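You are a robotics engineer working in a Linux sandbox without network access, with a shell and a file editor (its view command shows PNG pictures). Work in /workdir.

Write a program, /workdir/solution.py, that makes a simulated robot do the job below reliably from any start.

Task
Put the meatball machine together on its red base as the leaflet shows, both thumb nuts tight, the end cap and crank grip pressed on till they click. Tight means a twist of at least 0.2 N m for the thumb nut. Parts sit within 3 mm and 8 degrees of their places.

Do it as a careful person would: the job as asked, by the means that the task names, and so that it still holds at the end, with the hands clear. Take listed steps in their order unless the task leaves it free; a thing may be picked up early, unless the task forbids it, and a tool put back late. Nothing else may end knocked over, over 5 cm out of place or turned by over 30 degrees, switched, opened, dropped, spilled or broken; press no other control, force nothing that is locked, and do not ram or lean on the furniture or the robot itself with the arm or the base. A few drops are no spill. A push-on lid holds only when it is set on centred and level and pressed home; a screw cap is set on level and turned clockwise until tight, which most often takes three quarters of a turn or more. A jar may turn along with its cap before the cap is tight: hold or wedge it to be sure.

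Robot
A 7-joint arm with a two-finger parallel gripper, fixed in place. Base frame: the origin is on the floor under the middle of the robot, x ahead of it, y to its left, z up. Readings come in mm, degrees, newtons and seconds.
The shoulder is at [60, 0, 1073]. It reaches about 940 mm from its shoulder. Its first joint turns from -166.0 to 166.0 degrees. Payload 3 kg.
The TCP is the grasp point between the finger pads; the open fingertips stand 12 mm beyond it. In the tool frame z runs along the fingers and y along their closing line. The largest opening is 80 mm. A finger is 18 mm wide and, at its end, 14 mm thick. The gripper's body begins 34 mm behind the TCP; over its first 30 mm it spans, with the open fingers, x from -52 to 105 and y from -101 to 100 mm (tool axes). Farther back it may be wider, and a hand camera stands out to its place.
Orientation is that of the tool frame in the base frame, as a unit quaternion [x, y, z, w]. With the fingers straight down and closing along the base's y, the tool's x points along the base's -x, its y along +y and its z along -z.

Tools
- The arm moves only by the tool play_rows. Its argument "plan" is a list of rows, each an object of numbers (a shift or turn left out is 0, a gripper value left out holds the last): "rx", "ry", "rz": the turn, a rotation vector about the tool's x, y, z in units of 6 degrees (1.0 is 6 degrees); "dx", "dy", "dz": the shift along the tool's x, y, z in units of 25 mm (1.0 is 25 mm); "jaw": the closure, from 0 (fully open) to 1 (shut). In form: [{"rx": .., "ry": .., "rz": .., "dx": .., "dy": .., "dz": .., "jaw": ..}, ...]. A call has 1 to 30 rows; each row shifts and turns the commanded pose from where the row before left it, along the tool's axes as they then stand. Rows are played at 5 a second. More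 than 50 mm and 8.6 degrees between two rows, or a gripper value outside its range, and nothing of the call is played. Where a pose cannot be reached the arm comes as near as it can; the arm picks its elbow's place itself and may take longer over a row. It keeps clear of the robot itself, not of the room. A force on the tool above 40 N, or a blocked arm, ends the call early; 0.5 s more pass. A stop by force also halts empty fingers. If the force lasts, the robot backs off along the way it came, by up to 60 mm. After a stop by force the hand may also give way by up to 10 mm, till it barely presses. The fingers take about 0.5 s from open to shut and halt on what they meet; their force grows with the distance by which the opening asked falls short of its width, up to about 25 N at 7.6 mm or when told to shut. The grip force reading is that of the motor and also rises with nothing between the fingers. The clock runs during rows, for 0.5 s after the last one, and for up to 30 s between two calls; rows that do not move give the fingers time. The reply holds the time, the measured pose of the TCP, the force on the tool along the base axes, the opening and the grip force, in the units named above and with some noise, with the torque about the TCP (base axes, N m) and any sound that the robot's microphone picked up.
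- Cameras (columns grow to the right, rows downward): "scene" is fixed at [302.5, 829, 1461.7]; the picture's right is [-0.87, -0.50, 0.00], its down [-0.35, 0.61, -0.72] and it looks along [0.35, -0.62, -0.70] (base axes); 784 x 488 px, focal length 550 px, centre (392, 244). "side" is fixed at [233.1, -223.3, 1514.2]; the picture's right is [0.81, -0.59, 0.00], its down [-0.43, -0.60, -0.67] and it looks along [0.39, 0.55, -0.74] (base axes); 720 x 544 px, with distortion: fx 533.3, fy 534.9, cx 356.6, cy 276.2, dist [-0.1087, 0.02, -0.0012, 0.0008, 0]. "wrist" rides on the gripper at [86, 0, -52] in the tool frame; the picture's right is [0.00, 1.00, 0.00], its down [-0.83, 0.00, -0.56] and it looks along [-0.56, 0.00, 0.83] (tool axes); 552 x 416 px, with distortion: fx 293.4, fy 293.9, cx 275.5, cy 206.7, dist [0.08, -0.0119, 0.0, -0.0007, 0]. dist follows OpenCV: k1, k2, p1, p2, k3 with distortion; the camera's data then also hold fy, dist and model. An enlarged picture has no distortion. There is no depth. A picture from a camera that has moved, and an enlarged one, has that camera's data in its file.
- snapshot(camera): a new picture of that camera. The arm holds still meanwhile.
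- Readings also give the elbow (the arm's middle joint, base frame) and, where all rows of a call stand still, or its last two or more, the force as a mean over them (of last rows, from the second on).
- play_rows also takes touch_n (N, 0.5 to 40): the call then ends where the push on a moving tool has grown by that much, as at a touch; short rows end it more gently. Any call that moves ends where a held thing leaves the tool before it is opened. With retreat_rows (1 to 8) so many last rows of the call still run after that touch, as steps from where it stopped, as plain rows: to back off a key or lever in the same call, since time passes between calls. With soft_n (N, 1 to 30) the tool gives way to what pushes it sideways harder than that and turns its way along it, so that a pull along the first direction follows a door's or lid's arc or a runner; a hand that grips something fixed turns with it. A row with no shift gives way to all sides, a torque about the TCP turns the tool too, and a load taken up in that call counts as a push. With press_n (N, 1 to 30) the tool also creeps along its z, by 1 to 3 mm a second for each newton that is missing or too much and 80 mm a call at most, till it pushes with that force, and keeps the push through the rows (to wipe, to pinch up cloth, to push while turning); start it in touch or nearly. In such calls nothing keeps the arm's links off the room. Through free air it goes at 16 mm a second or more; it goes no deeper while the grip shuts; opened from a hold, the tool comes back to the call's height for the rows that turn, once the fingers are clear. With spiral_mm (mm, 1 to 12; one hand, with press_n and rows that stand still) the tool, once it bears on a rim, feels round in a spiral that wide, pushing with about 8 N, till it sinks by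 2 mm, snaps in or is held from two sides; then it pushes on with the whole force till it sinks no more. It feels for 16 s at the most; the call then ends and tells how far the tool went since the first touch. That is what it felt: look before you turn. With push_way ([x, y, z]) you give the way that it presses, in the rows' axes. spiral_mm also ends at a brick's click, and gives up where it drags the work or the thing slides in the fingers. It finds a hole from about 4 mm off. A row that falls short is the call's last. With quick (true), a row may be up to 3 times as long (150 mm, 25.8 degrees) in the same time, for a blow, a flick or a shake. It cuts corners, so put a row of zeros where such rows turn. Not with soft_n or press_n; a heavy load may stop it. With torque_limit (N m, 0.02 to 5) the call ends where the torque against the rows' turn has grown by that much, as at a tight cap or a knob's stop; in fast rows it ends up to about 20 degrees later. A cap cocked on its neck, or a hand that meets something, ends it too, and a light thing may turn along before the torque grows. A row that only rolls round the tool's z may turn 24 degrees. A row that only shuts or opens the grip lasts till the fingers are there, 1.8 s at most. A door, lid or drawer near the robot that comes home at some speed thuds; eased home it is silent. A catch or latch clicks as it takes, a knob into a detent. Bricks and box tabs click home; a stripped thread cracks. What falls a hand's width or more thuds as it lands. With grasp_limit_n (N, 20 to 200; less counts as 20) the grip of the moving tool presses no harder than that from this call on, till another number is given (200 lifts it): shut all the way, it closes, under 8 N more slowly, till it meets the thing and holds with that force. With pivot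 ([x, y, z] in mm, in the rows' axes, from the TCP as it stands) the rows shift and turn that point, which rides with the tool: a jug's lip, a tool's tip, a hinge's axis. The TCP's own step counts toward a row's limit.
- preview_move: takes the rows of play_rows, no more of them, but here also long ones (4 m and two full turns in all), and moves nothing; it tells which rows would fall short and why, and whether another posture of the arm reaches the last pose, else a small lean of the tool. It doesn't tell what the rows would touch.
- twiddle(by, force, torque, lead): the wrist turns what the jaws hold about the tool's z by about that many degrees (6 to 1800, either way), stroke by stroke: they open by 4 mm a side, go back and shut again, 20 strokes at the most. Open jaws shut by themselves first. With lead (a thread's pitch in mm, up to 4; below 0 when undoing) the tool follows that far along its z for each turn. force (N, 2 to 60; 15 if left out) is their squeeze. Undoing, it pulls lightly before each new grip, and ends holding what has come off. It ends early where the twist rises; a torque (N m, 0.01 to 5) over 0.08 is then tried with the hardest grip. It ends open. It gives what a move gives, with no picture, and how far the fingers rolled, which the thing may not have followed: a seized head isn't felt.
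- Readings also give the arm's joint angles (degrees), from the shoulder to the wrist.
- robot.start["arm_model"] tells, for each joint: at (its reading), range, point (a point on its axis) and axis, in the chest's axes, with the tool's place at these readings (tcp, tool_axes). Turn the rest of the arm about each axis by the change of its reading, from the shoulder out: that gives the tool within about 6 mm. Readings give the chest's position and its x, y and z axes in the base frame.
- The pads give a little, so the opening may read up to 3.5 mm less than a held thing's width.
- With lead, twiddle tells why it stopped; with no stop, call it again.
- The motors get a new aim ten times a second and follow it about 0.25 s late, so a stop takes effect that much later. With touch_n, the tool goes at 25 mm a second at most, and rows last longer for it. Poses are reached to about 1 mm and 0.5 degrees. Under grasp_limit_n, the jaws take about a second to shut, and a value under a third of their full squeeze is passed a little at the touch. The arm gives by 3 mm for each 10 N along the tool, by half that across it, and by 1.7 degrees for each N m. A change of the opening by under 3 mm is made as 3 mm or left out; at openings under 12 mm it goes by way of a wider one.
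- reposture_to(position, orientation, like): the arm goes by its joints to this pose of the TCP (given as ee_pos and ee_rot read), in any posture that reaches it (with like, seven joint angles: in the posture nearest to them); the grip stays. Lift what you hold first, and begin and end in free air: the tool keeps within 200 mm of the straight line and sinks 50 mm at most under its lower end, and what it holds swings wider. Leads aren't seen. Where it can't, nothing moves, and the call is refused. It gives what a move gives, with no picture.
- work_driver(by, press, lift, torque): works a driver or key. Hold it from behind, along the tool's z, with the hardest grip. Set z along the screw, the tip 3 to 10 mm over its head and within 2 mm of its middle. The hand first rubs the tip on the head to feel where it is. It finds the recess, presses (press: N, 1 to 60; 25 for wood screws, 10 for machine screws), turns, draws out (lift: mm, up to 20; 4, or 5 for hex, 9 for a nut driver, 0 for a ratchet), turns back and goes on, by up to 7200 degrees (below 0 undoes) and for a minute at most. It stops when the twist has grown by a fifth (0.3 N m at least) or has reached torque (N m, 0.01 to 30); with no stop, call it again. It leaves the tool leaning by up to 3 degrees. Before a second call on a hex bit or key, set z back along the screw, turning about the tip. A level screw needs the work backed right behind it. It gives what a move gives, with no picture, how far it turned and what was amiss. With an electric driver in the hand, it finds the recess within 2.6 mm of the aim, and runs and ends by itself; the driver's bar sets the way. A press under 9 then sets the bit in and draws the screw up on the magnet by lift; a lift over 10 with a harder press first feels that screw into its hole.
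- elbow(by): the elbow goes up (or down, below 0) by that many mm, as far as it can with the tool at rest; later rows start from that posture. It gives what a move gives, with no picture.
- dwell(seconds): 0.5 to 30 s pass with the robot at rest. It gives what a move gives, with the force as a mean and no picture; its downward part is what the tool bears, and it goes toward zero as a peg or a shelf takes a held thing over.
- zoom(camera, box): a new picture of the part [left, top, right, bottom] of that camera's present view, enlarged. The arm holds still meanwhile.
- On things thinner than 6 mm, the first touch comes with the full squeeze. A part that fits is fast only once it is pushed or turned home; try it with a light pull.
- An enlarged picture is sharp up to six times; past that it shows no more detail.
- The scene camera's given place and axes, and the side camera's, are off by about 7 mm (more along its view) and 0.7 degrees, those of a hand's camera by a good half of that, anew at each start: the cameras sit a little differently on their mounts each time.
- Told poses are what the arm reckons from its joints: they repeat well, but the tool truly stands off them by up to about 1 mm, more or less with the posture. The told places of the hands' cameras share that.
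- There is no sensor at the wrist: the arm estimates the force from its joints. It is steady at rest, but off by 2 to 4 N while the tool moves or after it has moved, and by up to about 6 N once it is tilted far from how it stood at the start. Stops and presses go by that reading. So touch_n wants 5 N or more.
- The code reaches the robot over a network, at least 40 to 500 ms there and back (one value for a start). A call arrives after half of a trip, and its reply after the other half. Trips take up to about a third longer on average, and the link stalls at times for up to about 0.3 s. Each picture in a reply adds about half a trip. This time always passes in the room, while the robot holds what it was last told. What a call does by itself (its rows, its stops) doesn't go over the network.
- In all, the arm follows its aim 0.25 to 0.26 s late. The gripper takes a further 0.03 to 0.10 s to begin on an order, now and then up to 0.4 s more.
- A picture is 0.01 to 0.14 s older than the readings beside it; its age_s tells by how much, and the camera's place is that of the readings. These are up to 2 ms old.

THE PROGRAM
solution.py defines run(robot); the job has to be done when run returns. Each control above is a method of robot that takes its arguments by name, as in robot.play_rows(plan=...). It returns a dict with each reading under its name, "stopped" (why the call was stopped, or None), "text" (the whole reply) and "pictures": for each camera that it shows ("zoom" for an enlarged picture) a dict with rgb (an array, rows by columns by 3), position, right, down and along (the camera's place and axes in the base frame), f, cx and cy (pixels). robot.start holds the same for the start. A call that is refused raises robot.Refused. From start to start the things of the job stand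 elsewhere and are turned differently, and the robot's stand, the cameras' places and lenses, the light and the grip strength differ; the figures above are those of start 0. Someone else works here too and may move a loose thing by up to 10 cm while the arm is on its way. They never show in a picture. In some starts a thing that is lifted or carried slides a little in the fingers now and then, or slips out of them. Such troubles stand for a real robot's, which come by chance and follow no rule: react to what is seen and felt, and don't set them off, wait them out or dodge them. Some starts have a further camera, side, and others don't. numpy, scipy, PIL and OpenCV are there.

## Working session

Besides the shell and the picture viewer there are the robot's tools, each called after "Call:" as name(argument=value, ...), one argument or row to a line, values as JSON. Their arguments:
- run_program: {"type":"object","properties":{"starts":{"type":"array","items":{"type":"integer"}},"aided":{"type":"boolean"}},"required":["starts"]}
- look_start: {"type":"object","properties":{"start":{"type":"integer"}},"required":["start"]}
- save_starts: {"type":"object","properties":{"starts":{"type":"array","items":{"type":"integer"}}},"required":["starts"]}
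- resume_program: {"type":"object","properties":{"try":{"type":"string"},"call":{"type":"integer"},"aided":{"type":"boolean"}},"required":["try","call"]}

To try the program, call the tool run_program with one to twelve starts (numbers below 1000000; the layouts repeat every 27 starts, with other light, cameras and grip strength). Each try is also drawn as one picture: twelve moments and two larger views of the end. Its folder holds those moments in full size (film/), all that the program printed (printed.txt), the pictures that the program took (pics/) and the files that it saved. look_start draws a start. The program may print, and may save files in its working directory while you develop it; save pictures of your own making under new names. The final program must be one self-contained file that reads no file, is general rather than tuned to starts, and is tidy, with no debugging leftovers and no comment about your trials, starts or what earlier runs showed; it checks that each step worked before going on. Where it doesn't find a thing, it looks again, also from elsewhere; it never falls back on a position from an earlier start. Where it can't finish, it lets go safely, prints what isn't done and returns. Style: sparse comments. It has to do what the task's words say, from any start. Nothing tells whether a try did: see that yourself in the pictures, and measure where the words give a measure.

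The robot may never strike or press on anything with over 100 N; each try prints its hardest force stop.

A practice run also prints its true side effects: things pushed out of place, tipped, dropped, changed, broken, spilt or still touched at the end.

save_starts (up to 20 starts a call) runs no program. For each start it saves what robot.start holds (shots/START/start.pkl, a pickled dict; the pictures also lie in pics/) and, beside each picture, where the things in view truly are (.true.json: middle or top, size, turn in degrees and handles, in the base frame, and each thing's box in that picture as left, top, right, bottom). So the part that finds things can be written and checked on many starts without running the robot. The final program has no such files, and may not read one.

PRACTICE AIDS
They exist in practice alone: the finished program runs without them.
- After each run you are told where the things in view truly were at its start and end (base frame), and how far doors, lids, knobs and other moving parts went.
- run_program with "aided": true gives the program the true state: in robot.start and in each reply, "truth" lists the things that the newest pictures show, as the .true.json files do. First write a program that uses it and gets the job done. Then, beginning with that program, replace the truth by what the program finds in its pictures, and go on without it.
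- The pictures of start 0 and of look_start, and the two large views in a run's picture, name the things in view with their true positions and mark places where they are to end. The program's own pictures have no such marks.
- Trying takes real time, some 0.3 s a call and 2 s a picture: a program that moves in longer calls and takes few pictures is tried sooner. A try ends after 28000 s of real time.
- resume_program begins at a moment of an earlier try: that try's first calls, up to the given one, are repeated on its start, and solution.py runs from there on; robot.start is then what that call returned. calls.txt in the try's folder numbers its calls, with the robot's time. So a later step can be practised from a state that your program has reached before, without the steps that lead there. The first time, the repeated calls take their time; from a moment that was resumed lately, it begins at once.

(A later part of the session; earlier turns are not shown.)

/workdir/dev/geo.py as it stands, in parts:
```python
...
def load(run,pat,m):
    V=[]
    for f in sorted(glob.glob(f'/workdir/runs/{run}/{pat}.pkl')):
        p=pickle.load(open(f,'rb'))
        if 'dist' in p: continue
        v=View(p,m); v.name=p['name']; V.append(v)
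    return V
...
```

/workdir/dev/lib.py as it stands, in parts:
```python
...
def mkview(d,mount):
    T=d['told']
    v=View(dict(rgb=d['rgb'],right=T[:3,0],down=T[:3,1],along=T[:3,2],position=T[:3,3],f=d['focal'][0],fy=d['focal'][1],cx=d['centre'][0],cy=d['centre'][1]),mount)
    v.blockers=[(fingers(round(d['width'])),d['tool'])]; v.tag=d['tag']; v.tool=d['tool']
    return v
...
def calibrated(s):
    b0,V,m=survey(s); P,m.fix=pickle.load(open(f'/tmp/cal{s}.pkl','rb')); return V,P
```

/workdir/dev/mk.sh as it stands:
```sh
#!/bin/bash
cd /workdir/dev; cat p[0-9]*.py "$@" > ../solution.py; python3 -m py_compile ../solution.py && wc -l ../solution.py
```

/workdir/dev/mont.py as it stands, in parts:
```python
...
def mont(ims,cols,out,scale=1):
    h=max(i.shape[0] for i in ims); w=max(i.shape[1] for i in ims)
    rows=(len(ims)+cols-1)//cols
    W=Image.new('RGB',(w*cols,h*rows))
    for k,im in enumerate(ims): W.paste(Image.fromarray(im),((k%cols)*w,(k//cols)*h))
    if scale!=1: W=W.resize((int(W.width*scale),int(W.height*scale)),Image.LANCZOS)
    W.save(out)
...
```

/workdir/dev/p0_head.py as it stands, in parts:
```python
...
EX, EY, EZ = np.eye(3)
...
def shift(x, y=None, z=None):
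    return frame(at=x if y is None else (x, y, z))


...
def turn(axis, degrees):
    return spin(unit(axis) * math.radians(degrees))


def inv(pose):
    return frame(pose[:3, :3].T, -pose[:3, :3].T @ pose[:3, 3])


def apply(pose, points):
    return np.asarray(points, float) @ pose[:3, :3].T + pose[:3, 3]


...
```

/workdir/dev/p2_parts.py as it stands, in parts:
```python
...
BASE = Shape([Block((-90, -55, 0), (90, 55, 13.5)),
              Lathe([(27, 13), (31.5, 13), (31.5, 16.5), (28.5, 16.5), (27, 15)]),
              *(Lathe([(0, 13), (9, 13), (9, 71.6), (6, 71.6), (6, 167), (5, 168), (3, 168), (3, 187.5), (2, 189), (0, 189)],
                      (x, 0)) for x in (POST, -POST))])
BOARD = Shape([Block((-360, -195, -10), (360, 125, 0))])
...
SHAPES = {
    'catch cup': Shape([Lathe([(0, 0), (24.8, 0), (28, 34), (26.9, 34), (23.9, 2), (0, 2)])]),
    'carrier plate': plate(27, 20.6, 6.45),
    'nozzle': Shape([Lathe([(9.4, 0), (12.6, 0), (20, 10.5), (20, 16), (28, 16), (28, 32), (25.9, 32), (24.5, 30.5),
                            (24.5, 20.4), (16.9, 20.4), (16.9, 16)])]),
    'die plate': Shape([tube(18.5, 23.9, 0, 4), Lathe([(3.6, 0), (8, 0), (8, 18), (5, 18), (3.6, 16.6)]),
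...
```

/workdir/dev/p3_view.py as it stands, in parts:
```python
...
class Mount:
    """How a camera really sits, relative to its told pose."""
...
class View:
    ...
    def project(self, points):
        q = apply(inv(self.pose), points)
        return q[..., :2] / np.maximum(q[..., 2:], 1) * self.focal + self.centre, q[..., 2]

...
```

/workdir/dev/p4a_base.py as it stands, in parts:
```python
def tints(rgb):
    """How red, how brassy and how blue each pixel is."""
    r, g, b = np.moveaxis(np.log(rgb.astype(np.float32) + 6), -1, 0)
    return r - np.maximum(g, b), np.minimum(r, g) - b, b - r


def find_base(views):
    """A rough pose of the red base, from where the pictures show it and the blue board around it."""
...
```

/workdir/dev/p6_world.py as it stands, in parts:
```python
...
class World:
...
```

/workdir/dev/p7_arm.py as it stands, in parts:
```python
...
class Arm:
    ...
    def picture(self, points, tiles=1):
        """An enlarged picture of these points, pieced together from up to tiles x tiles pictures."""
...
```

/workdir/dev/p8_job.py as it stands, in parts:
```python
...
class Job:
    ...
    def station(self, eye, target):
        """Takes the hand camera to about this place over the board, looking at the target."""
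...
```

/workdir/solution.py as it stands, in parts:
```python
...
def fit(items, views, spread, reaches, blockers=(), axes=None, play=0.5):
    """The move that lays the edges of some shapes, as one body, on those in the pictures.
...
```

View /tmp/a.png

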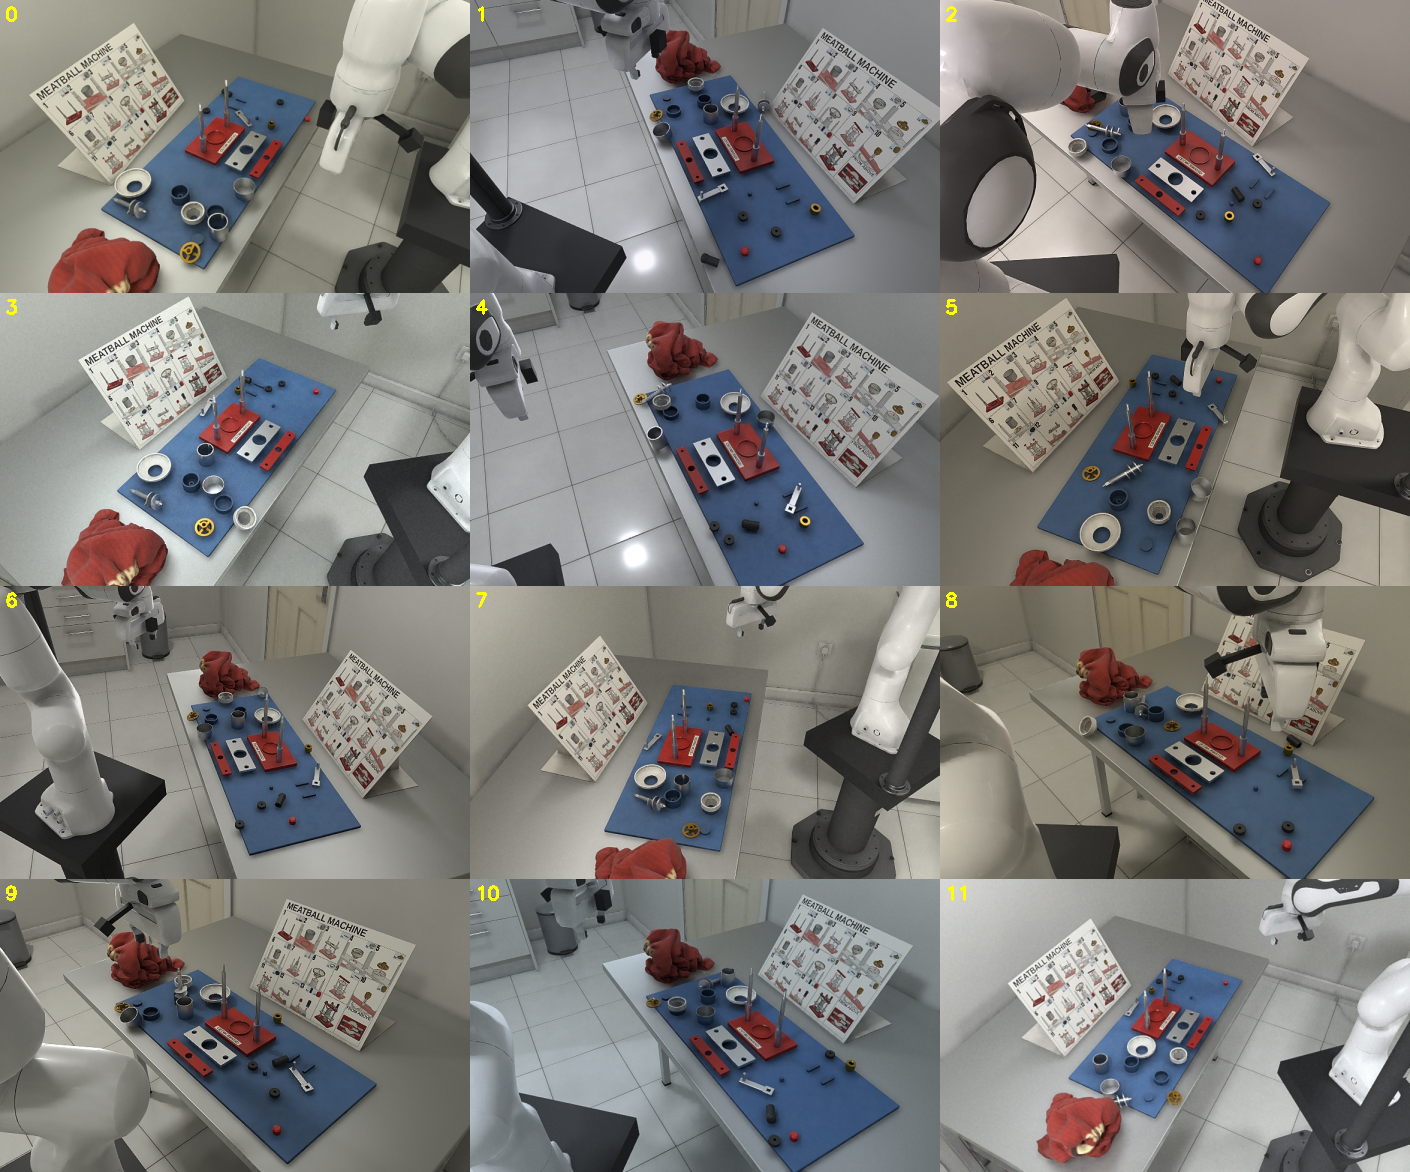

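```bash
cd /workdir/dev; cat > t.py <<'E'
from lib import *
from scipy.optimize import least_squares
st=pickle.load(open('/workdir/shots/0/start.pkl','rb'))
V,P=calibrated(0); b=P[0]
A,B=(View(st['pictures'][k],Mount()) for k in ('scene','side'))
items=[(BASE,b),(BOARD,b),(SHAPES['carrier plate'],P[1]),(SHAPES['bridge bar'],P[2])]
for v in (A,B):
    mv=fit(items,[v],(1,1,1,10,10,10),fine=1); mv=fit([(s,mv@T) for s,T in items],[v],(1,1,1,3,3,3),fine=.7)@mv
    v.told=inv(mv)@v.told
p=st['pictures']['side']; Km=np.array([[p['f'],0,p['cx']],[0,p['fy'],p['cy']],[0,0,1]])
a=[(49,157),(224,39),(307,187),(178,300)]; c=[(458,64),(646,148),(565,290),(403,193)]
c=cv2.undistortPoints(np.array(c,float)[:,None],Km,np.array(p['dist']),P=Km)[:,0]
def T(x): return b@shift(x[0],x[1],-10)@turn(EZ,x[2])@turn(EX,x[3])
def res(x):
    q=apply(T(x),[(-x[4]/2,x[5],0),(x[4]/2,x[5],0),(x[4]/2,0,0),(-x[4]/2,0,0)])
    return np.r_[(A.project(q)[0]-a).ravel(),(B.project(q)[0]-c).ravel()]
r=least_squares(res,[0,220,0,65,350,280]); print(r.x,r.fun)
x=r.x
g=np.dstack(np.meshgrid(np.arange(-200,200,.6),np.arange(310,-20,-.6),[0]))
ims=[cv2.remap(v.rgb,v.project(apply(T(x),g))[0].astype(np.float32),None,cv2.INTER_CUBIC) for v in (B,V[5],V[2],V[1])]
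mont(ims,2,'/tmp/a.png')
E
python3 t.py
```

```text
[-81.13 201.18   6.8   62.76 415.69 301.54] [ -0.41  -1.9   -0.1   -0.37  -3.52 -17.4    1.89   6.44   1.93   0.4   -2.97   1.31  -6.16   1.67   2.92  -0.85]
```

View /tmp/a.png

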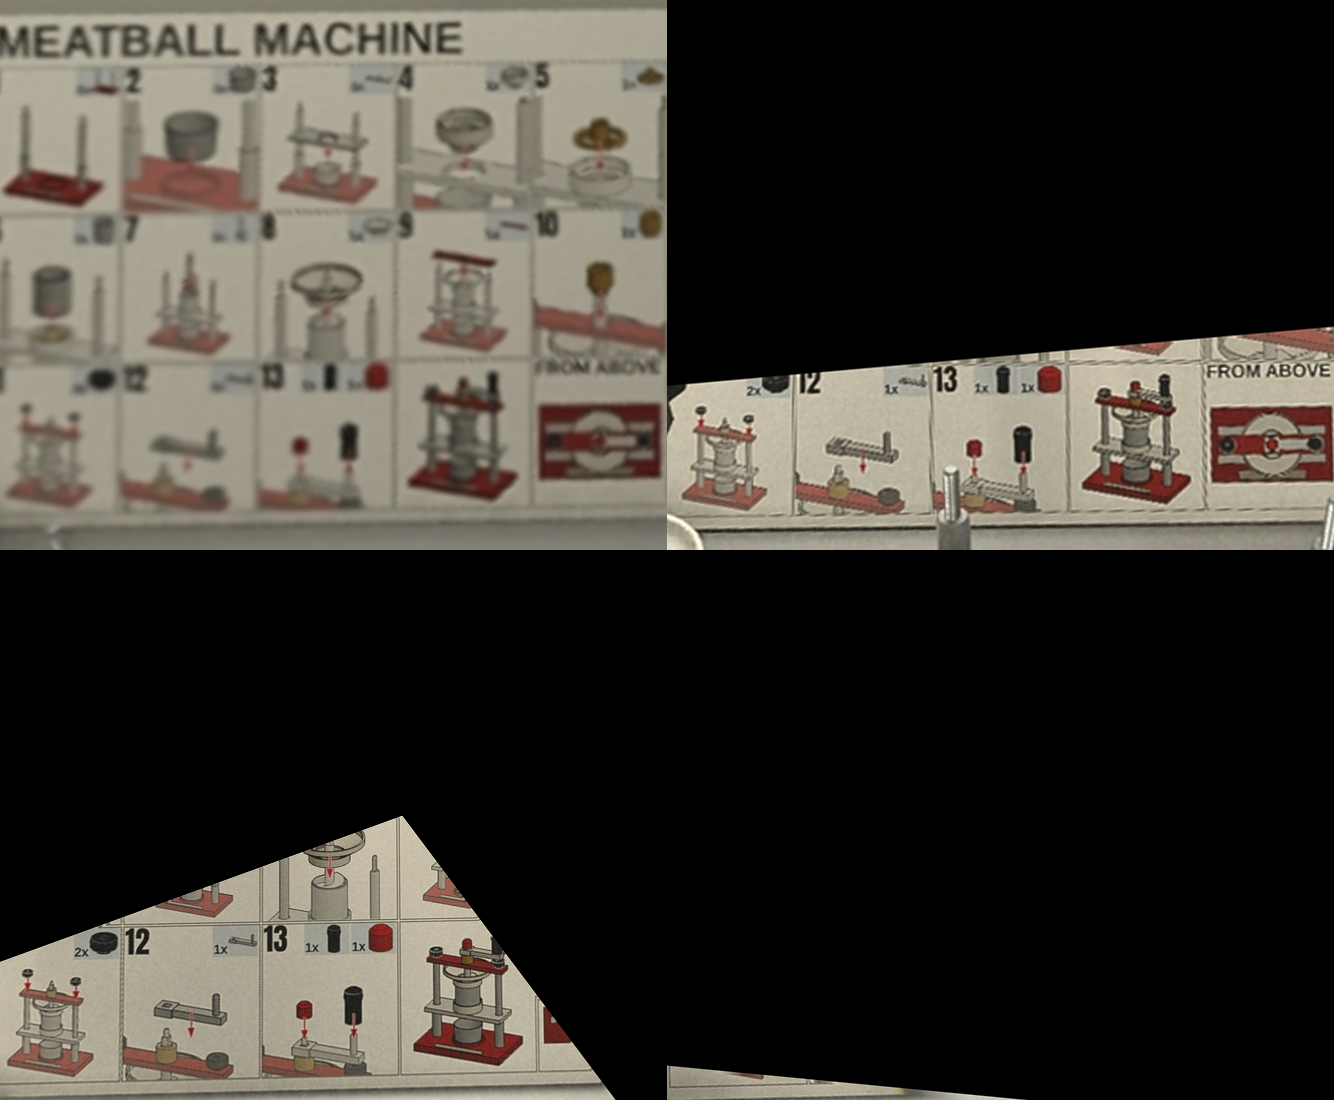

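```bash
cd /workdir/dev; cat > t.py <<'E'
from lib import *
from scipy.optimize import least_squares
st=pickle.load(open('/workdir/shots/0/start.pkl','rb'))
V,P=calibrated(0); b=P[0]
A,B=(View(st['pictures'][k],Mount()) for k in ('scene','side'))
items=[(BASE,b),(BOARD,b),(SHAPES['carrier plate'],P[1]),(SHAPES['bridge bar'],P[2])]
for v in (A,B):
    mv=fit(items,[v],(1,1,1,10,10,10),fine=1); mv=fit([(s,mv@T) for s,T in items],[v],(1,1,1,3,3,3),fine=.7)@mv
    v.told=inv(mv)@v.told
p=st['pictures']['side']; Km=np.array([[p['f'],0,p['cx']],[0,p['fy'],p['cy']],[0,0,1]])
a=[(49,157),(224,39),(178,300)]; c=[(458,64),(646,148),(565,290),(403,193)]
c=cv2.undistortPoints(np.array(c,float)[:,None],Km,np.array(p['dist']),P=Km)[:,0]
def T(x): return b@shift(x[0],x[1],-10)@turn(EZ,x[2])@turn(EX,x[3])
def res(x):
    q=apply(T(x),[(-x[4]/2,x[5],0),(x[4]/2,x[5],0),(x[4]/2,0,0),(-x[4]/2,0,0)])
    return np.r_[(A.project(q[[0,1,3]])[0]-a).ravel(),(B.project(q)[0]-c).ravel()]
r=least_squares(res,[0,220,0,65,350,280],loss='soft_l1'); print(r.x,r.fun)
x=r.x
g=np.dstack(np.meshgrid(np.arange(-240,240,.7),np.arange(330,-20,-.7),[0]))
ims=[cv2.remap(v.rgb,v.project(apply(T(x),g))[0].astype(np.float32),None,cv2.INTER_CUBIC) for v in (A,B,V[5],V[2])]
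for im in ims:
    for X in (-210,0,210): im[:,int((X+240)/.7)]=(0,255,0)
    for Y in (0,100,200,297): im[int((330-Y)/.7)]=(0,255,0)
mont(ims,2,'/tmp/a.png')
E
python3 t.py
```

```text
[-79.29 208.95   7.94  64.01 421.33 298.35] [ 0.18 -0.31 -1.1  -1.39  0.28  5.86 -0.31  0.51 -0.06  1.   -0.31  0.19  3.89 -1.46]
```

View /tmp/a.png

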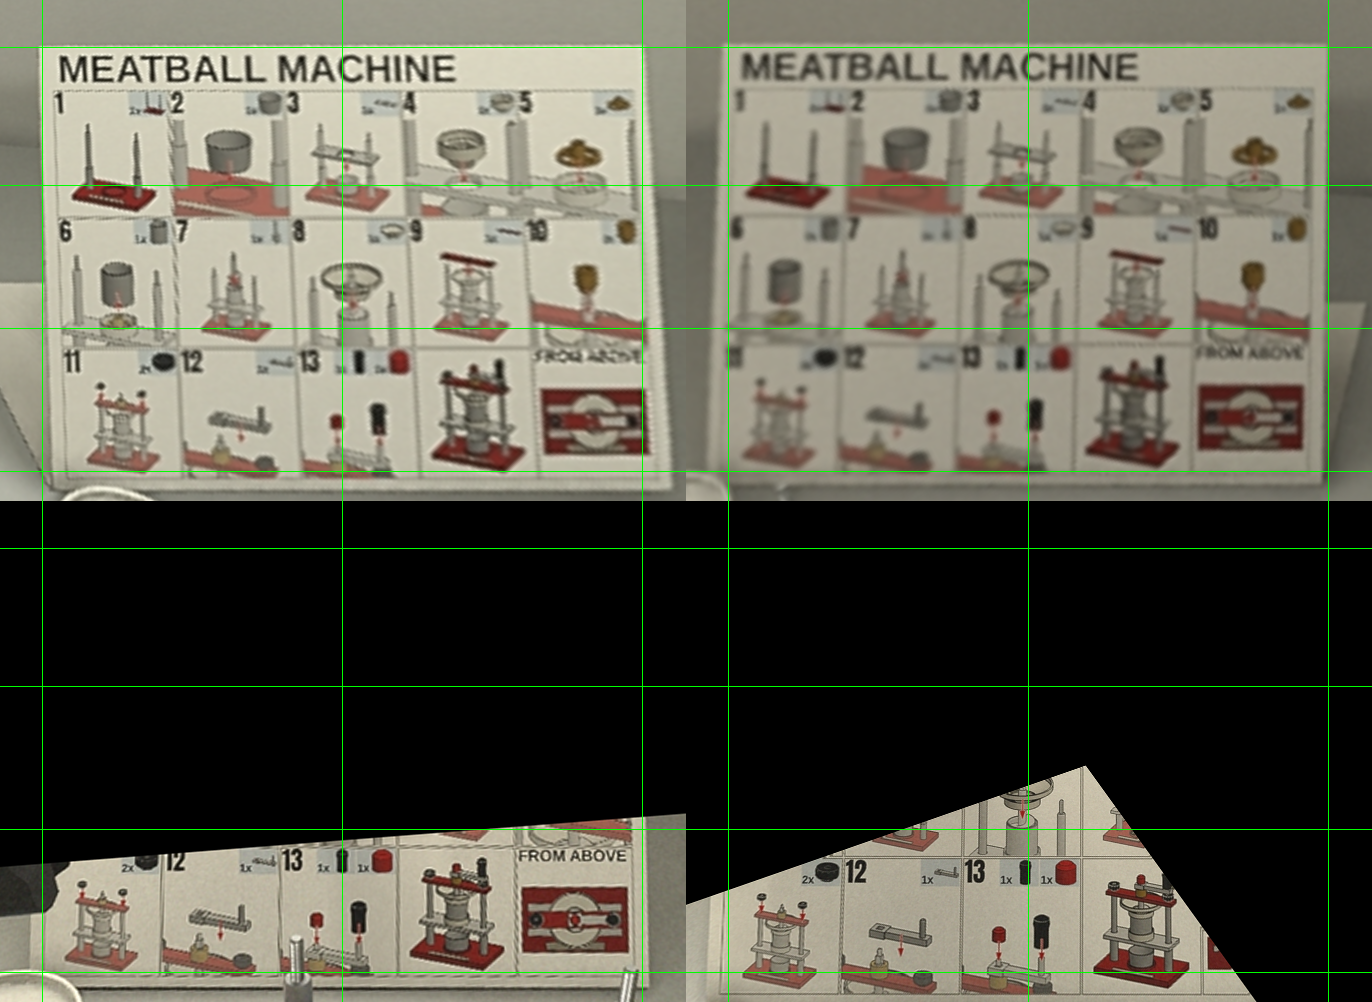

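```bash
cd /workdir/dev; cat > d_leaf.py <<'E'

import pickle, time
def run(robot):
    job = Job(robot); arm = job.arm
    base = find_base([View(p, Mount()) for p in robot.start['pictures'].values()])
    job.world = arm.world = World(base)
    log = []
    def keep(tag, v):
        log.append(dict(tag=tag, rgb=v.rgb, told=v.told, focal=v.focal, centre=v.centre, tool=arm.pose, width=arm.width, q=arm.q))
    area = np.array([(x, y, z) for x in range(-400, 401, 20) for y, z in ((130, -10), (400, 280), (250, 280))], float)
    for i, (eye, target) in enumerate([((0, -170, 370), (0, 230, 110)), ((220, -120, 380), (0, 230, 110))]):
        if job.station(eye, target):
            keep(f'l{i}', arm.picture(apply(base, area), 2))
        else:
            print('no station', i)
    pickle.dump(dict(base=base, views=log), open('leaf.pkl', 'wb'))
E
./mk.sh d_leaf.py
```

```text
1398 ../solution.py
```

Call:
run_program(
  starts=[0,1,4,8],
)

```text
start 0: the program ran to its end; ended at 11 s after 10 calls; force stops 0; side effects: none; picture: runs/008_start0/film.png
truly, at the start (base frame, mm): catch cup middle [552.0, 344.0, 767.0], turned 41.0 degrees; carrier plate middle [618.0, 210.0, 766.0], turned -90.0 degrees; nozzle middle [624.0, 474.0, 766.0], turned 174.0 degrees; die plate middle [576.0, 558.0, 762.0], turned -82.0 degrees; barrel middle [548.0, 479.0, 776.0], turned -151.0 degrees; feed spindle middle [782.0, 532.0, 765.0], turned -119.0 degrees; hopper middle [816.0, 477.0, 765.0], turned 170.0 degrees; bridge bar middle [552.0, 210.0, 766.0], turned -90.0 degrees; bearing bush middle [604.0, 69.0, 762.0], turned -144.0 degrees; crank middle [701.0, 76.0, 767.0], turned 149.0 degrees; thumb nut middle [830.0, 105.0, 757.0], turned -118.0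 degrees; thumb nut middle [633.0, -65.0, 757.0], turned 70.0 degrees; end cap middle [517.0, -38.0, 749.0], turned 95.0 degrees; crank grip middle [821.0, -16.0, 761.0], turned 63.0 degrees
truly, at the end (base frame, mm): catch cup middle [552.0, 344.0, 767.0], turned 41.0 degrees; carrier plate middle [618.0, 210.0, 766.0], turned -90.0 degrees; nozzle middle [624.0, 474.0, 766.0], turned 174.0 degrees; die plate middle [576.0, 558.0, 762.0], turned -82.0 degrees; barrel middle [548.0, 479.0, 776.0], turned -151.0 degrees; feed spindle middle [782.0, 532.0, 765.0], turned -119.0 degrees; hopper middle [816.0, 477.0, 765.0], turned 170.0 degrees; bridge bar middle [552.0, 210.0, 766.0], turned -90.0 degrees; bearing bush middle [604.0, 69.0, 762.0], turned -144.0 degrees; crank middle [701.0, 76.0, 767.0], turned 149.0 degrees; thumb nut middle [830.0, 105.0, 757.0], turned -118.0 degrees; thumb nut middle [633.0, -65.0, 757.0], turned 70.0 degrees; end cap middle [517.0, -38.0, 749.0], turned 95.0 degrees; crank grip middle [821.0, -16.0, 761.0], turned 63.0 degrees; machine base middle [725.0, 210.0, 844.0], turned -90.0 degrees; blue work board middle [690.0, 210.0, 760.0], turned -90.0 degrees

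start 1: the program ran to its end; ended at 11 s after 10 calls; force stops 0; side effects: none; picture: runs/008_start1/film.png
truly, at the start (base frame, mm): catch cup middle [82.0, 577.0, 763.0], turned 40.0 degrees; carrier plate middle [253.0, 550.0, 766.0], turned -45.0 degrees; nozzle middle [78.0, 832.0, 766.0], turned -154.0 degrees; die plate middle [13.0, 651.0, 756.0], turned 121.0 degrees; barrel middle [191.0, 700.0, 776.0], turned -45.0 degrees; feed spindle middle [325.0, 859.0, 757.0], turned 5.0 degrees; hopper middle [244.0, 781.0, 765.0], turned -45.0 degrees; bridge bar middle [206.0, 503.0, 766.0], turned -45.0 degrees; bearing bush middle [566.0, 483.0, 762.0], turned -176.0 degrees; crank middle [308.0, 433.0, 767.0], turned -129.0 degrees; thumb nut middle [492.0, 387.0, 757.0], turned -10.0 degrees; thumb nut middle [405.0, 397.0, 757.0], turned -33.0 degrees; end cap middle [438.0, 311.0, 758.0], turned -45.0 degrees; crank grip middle [371.0, 263.0, 751.0], turned 95.0 degrees; blue work board middle [304.0, 601.0, 760.0], turned -45.0 degrees; machine base middle [329.0, 626.0, 844.0], turned -45.0 degrees
truly, at the end (base frame, mm): catch cup middle [82.0, 577.0, 763.0], turned 40.0 degrees; carrier plate middle [253.0, 550.0, 766.0], turned -45.0 degrees; nozzle middle [78.0, 832.0, 766.0], turned -154.0 degrees; die plate middle [13.0, 651.0, 756.0], turned 121.0 degrees; barrel middle [191.0, 700.0, 776.0], turned -45.0 degrees; feed spindle middle [325.0, 859.0, 757.0], turned 5.0 degrees; hopper middle [244.0, 781.0, 765.0], turned -45.0 degrees; bridge bar middle [206.0, 503.0, 766.0], turned -45.0 degrees; bearing bush middle [566.0, 483.0, 762.0], turned -176.0 degrees; crank middle [308.0, 433.0, 767.0], turned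 -129.0 degrees; thumb nut middle [492.0, 387.0, 757.0], turned -10.0 degrees; thumb nut middle [405.0, 397.0, 757.0], turned -33.0 degrees; end cap middle [438.0, 311.0, 758.0], turned -45.0 degrees; crank grip middle [371.0, 263.0, 751.0], turned 95.0 degrees; machine base middle [329.0, 626.0, 844.0], turned -45.0 degrees; machine leaflet middle [567.0, 767.0, 873.0], turned -42.0 degrees

start 4: the program ran to its end; ended at 10 s after 10 calls; force stops 0; side effects: none; picture: runs/008_start4/film.png
truly, at the start (base frame, mm): catch cup middle [829.0, 334.0, 767.0], turned 165.0 degrees; carrier plate middle [618.0, 260.0, 766.0], turned -90.0 degrees; nozzle middle [566.0, 531.0, 767.0], turned 83.0 degrees; die plate middle [512.0, 602.0, 755.0], turned 81.0 degrees; barrel middle [504.0, 400.0, 771.0], turned -176.0 degrees; feed spindle middle [564.0, 579.0, 771.0], turned 49.0 degrees; hopper middle [775.0, 430.0, 765.0], turned -90.0 degrees; bridge bar middle [552.0, 260.0, 766.0], turned -90.0 degrees; bearing bush middle [742.0, 1.0, 762.0], turned -32.0 degrees; crank middle [755.0, 66.0, 775.0], turned 38.0 degrees; thumb nut middle [555.0, 39.0, 757.0], turned -76.0 degrees; thumb nut middle [538.0, 85.0, 757.0], turned -93.0 degrees; end cap middle [659.0, -33.0, 758.0], turned 69.0 degrees; crank grip middle [620.0, 52.0, 761.0], turned 54.0 degrees
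truly, at the end (base frame, mm): catch cup middle [829.0, 334.0, 767.0], turned 165.0 degrees; carrier plate middle [618.0, 260.0, 766.0], turned -90.0 degrees; nozzle middle [566.0, 531.0, 767.0], turned 83.0 degrees; die plate middle [512.0, 602.0, 755.0], turned 81.0 degrees; barrel middle [504.0, 400.0, 771.0], turned -176.0 degrees; feed spindle middle [564.0, 579.0, 771.0], turned 49.0 degrees; hopper middle [775.0, 430.0, 765.0], turned -90.0 degrees; bridge bar middle [552.0, 260.0, 766.0], turned -90.0 degrees; bearing bush middle [742.0, 1.0, 762.0], turned -32.0 degrees; crank middle [755.0, 66.0, 775.0], turned 38.0 degrees; thumb nut middle [555.0, 39.0, 757.0], turned -76.0 degrees; thumb nut middle [538.0, 85.0, 757.0], turned -93.0 degrees; end cap middle [659.0, -33.0, 758.0], turned 69.0 degrees; crank grip middle [620.0, 52.0, 761.0], turned 54.0 degrees; machine base middle [725.0, 260.0, 844.0], turned -90.0 degrees; blue work board middle [690.0, 260.0, 760.0], turned -90.0 degrees

start 8: the program ran to its end; ended at 7 s after 10 calls; force stops 0; side effects: none; picture: runs/008_start8/film.png
truly, at the start (base frame, mm): catch cup middle [165.0, 503.0, 767.0], turned -132.0 degrees; carrier plate middle [324.0, 409.0, 766.0], turned -45.0 degrees; nozzle middle [27.0, 553.0, 760.0], turned 18.0 degrees; die plate middle [262.0, 576.0, 759.0], turned -91.0 degrees; barrel middle [133.0, 667.0, 776.0], turned -130.0 degrees; feed spindle middle [166.0, 666.0, 768.0], turned 1.0 degrees; hopper middle [317.0, 674.0, 765.0], turned 53.0 degrees; bridge bar middle [277.0, 362.0, 766.0], turned -45.0 degrees; bearing bush middle [572.0, 463.0, 762.0], turned 15.0 degrees; crank middle [569.0, 371.0, 772.0], turned 82.0 degrees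; thumb nut middle [520.0, 215.0, 757.0], turned 79.0 degrees; thumb nut middle [419.0, 204.0, 757.0], turned 80.0 degrees; end cap middle [509.0, 170.0, 758.0], turned -45.0 degrees; crank grip middle [602.0, 522.0, 751.0], turned -158.0 degrees; machine base middle [400.0, 484.0, 844.0], turned -45.0 degrees; blue work board middle [375.0, 460.0, 760.0], turned -45.0 degrees
truly, at the end (base frame, mm): catch cup middle [165.0, 503.0, 767.0], turned -132.0 degrees; carrier plate middle [324.0, 409.0, 766.0], turned -45.0 degrees; nozzle middle [27.0, 553.0, 760.0], turned 18.0 degrees; die plate middle [262.0, 576.0, 759.0], turned -91.0 degrees; barrel middle [133.0, 667.0, 776.0], turned -130.0 degrees; feed spindle middle [166.0, 666.0, 768.0], turned 1.0 degrees; hopper middle [317.0, 674.0, 765.0], turned 53.0 degrees; bridge bar middle [277.0, 362.0, 766.0], turned -45.0 degrees; bearing bush middle [572.0, 463.0, 762.0], turned 15.0 degrees; crank middle [569.0, 371.0, 772.0], turned 82.0 degrees; thumb nut middle [520.0, 215.0, 757.0], turned 79.0 degrees; thumb nut middle [419.0, 204.0, 757.0], turned 80.0 degrees; end cap middle [509.0, 170.0, 758.0], turned -45.0 degrees; crank grip middle [602.0, 522.0, 751.0], turned -158.0 degrees; machine base middle [400.0, 484.0, 844.0], turned -45.0 degrees; blue work board middle [375.0, 460.0, 760.0], turned -45.0 degrees
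```

```bash
cd /workdir/dev; cat > t.py <<'E'
from lib import *
ims=[]
for s in (0,1,4,8):
    V,P=calibrated(s); b=P[0]
    L=[mkview(d,V[0].mount) for d in pickle.load(open(f'/workdir/runs/008_start{s}/leaf.pkl','rb'))['views']]
    if s==0:
        for v in L: ims.append(v.rgb); print(v.rgb.shape)
mont(ims,1,'/tmp/a.png')
E
python3 t.py
```

```text
(621, 1032, 3)
(784, 1006, 3)
```

View /tmp/a.png

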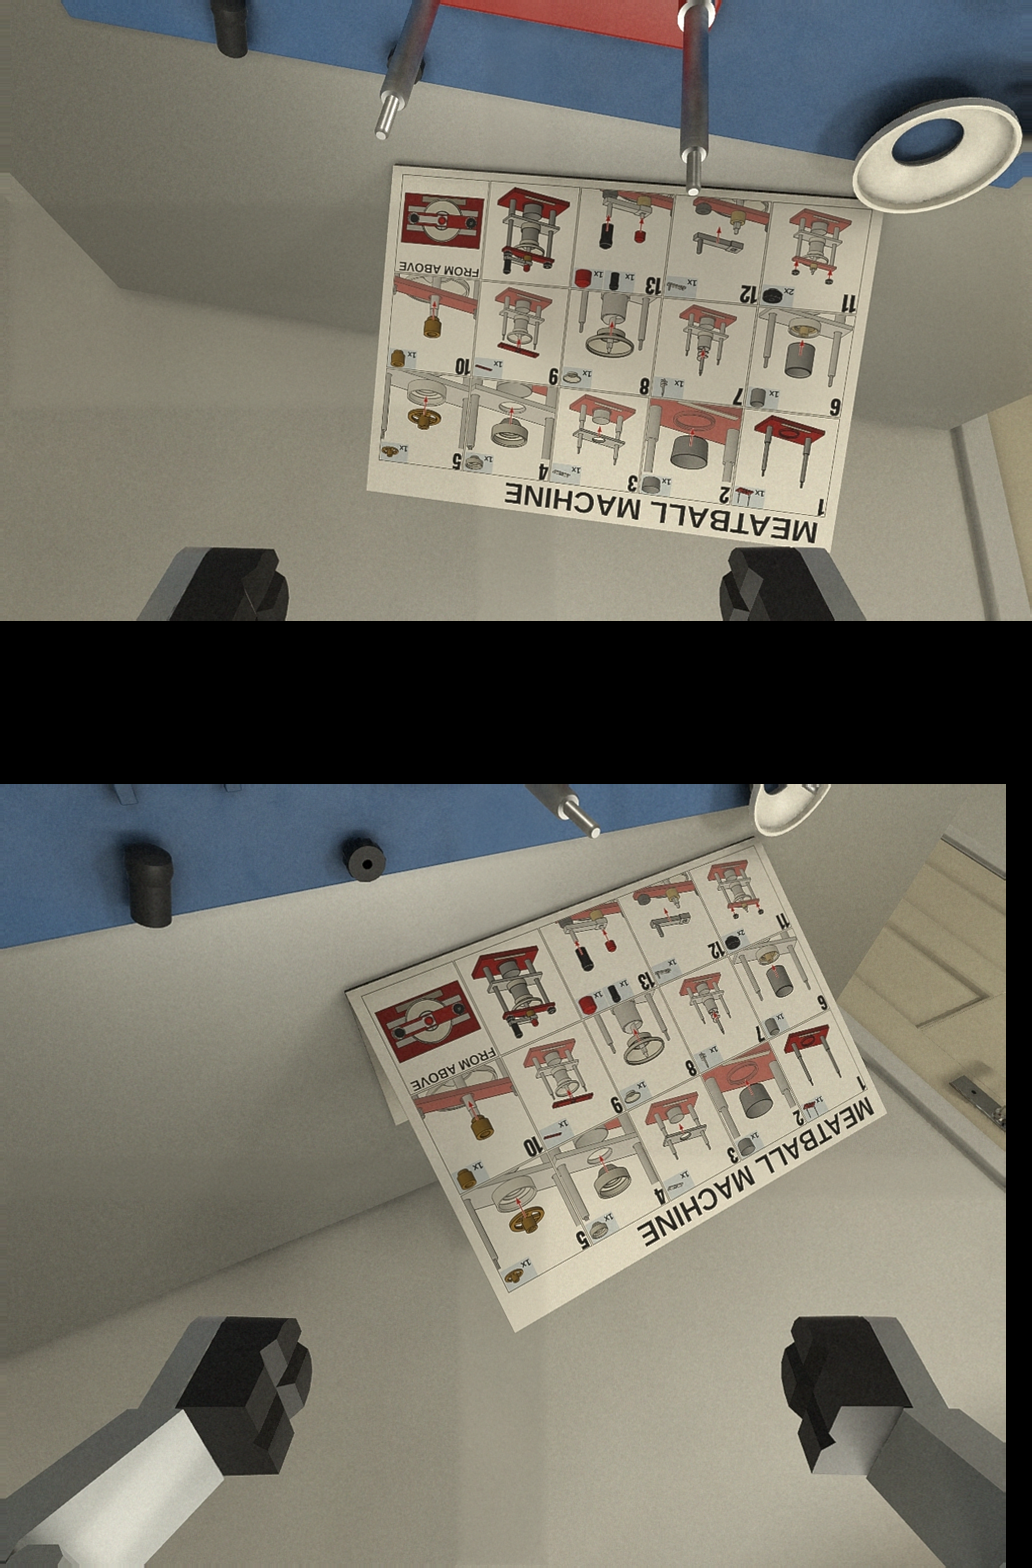

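```bash
cd /workdir/dev; cat > t.py <<'E'
from lib import *
from scipy.optimize import least_squares
V,P=calibrated(0); b=P[0]
A,B=[mkview(d,V[0].mount) for d in pickle.load(open(f'/workdir/runs/008_start0/leaf.pkl','rb'))['views']]
a=[(831,553),(367,490),(392,165)]; c=[(887,330),(516,547),(345,207),(757,54)]
def T(x): return b@shift(x[0],x[1],x[6])@turn(EZ,x[2])@turn(EX,x[3])
def res(x):
    q=apply(T(x),[(-x[4]/2,x[5],0),(x[4]/2,x[5],0),(x[4]/2,0,0),(-x[4]/2,0,0)])
    return np.r_[(A.project(q[:3])[0]-a).ravel(),(B.project(q)[0]-c).ravel()]
r=least_squares(res,[0,220,0,65,350,280,-10],loss='soft_l1'); print(r.x,r.fun)
x=r.x
g=np.dstack(np.meshgrid(np.arange(-220,220,.5),np.arange(310,-10,-.5),[0]))
im=cv2.remap(A.rgb,A.project(apply(T(x),g))[0].astype(np.float32),None,cv2.INTER_CUBIC)
red=(tints(im)[0]>.3).astype(np.uint8)
n,lab,st,ce=cv2.connectedComponentsWithStats(cv2.morphologyEx(red,cv2.MORPH_CLOSE,np.ones((5,5),np.uint8)))
for s_,c_ in zip(st[1:],ce[1:]):
    if s_[4]>200: print(round(c_[0]/2-220),round(310-c_[1]/2),s_[2:4]/2,s_[4]/4)
mont([im,np.dstack([red*255]*3)],1,'/tmp/a.png')
E
python3 t.py
```

```text
[-80.34 189.7    7.67  60.41 420.38 300.3   -5.84] [-0.44  0.07 -0.56 -0.22  2.38 -0.62 -0.07 -0.56 -0.75  1.14  1.54  0.86  0.16 -0.87]
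162 222 [20. 14.] 78.75
-83 198 [78.5 33. ] 1625.75
2 197 [57.  21.5] 484.5
-161 197 [58. 22.] 747.5
58 187 [13.5  7.5] 85.75
82 153 [37.5 15. ] 176.25
162 112 [78.  25.5] 861.5
82 108 [49.5 19. ] 384.0
-79 107 [47.  17.5] 338.75
31 85 [13.5 16. ] 195.0
82 69 [47. 12.] 234.0
162 48 [72.  44.5] 1308.5
-171 57 [15.5 11. ] 66.25
-150 53 [18.   8.5] 75.5
158 45 [49.  12.5] 392.0
-14 44 [ 9. 11.] 79.0
82 23 [63. 24.] 759.75
-160 18 [48. 18.] 367.25
-89 15 [63.  18.5] 448.5
-18 12 [47.5 12. ] 273.25
```

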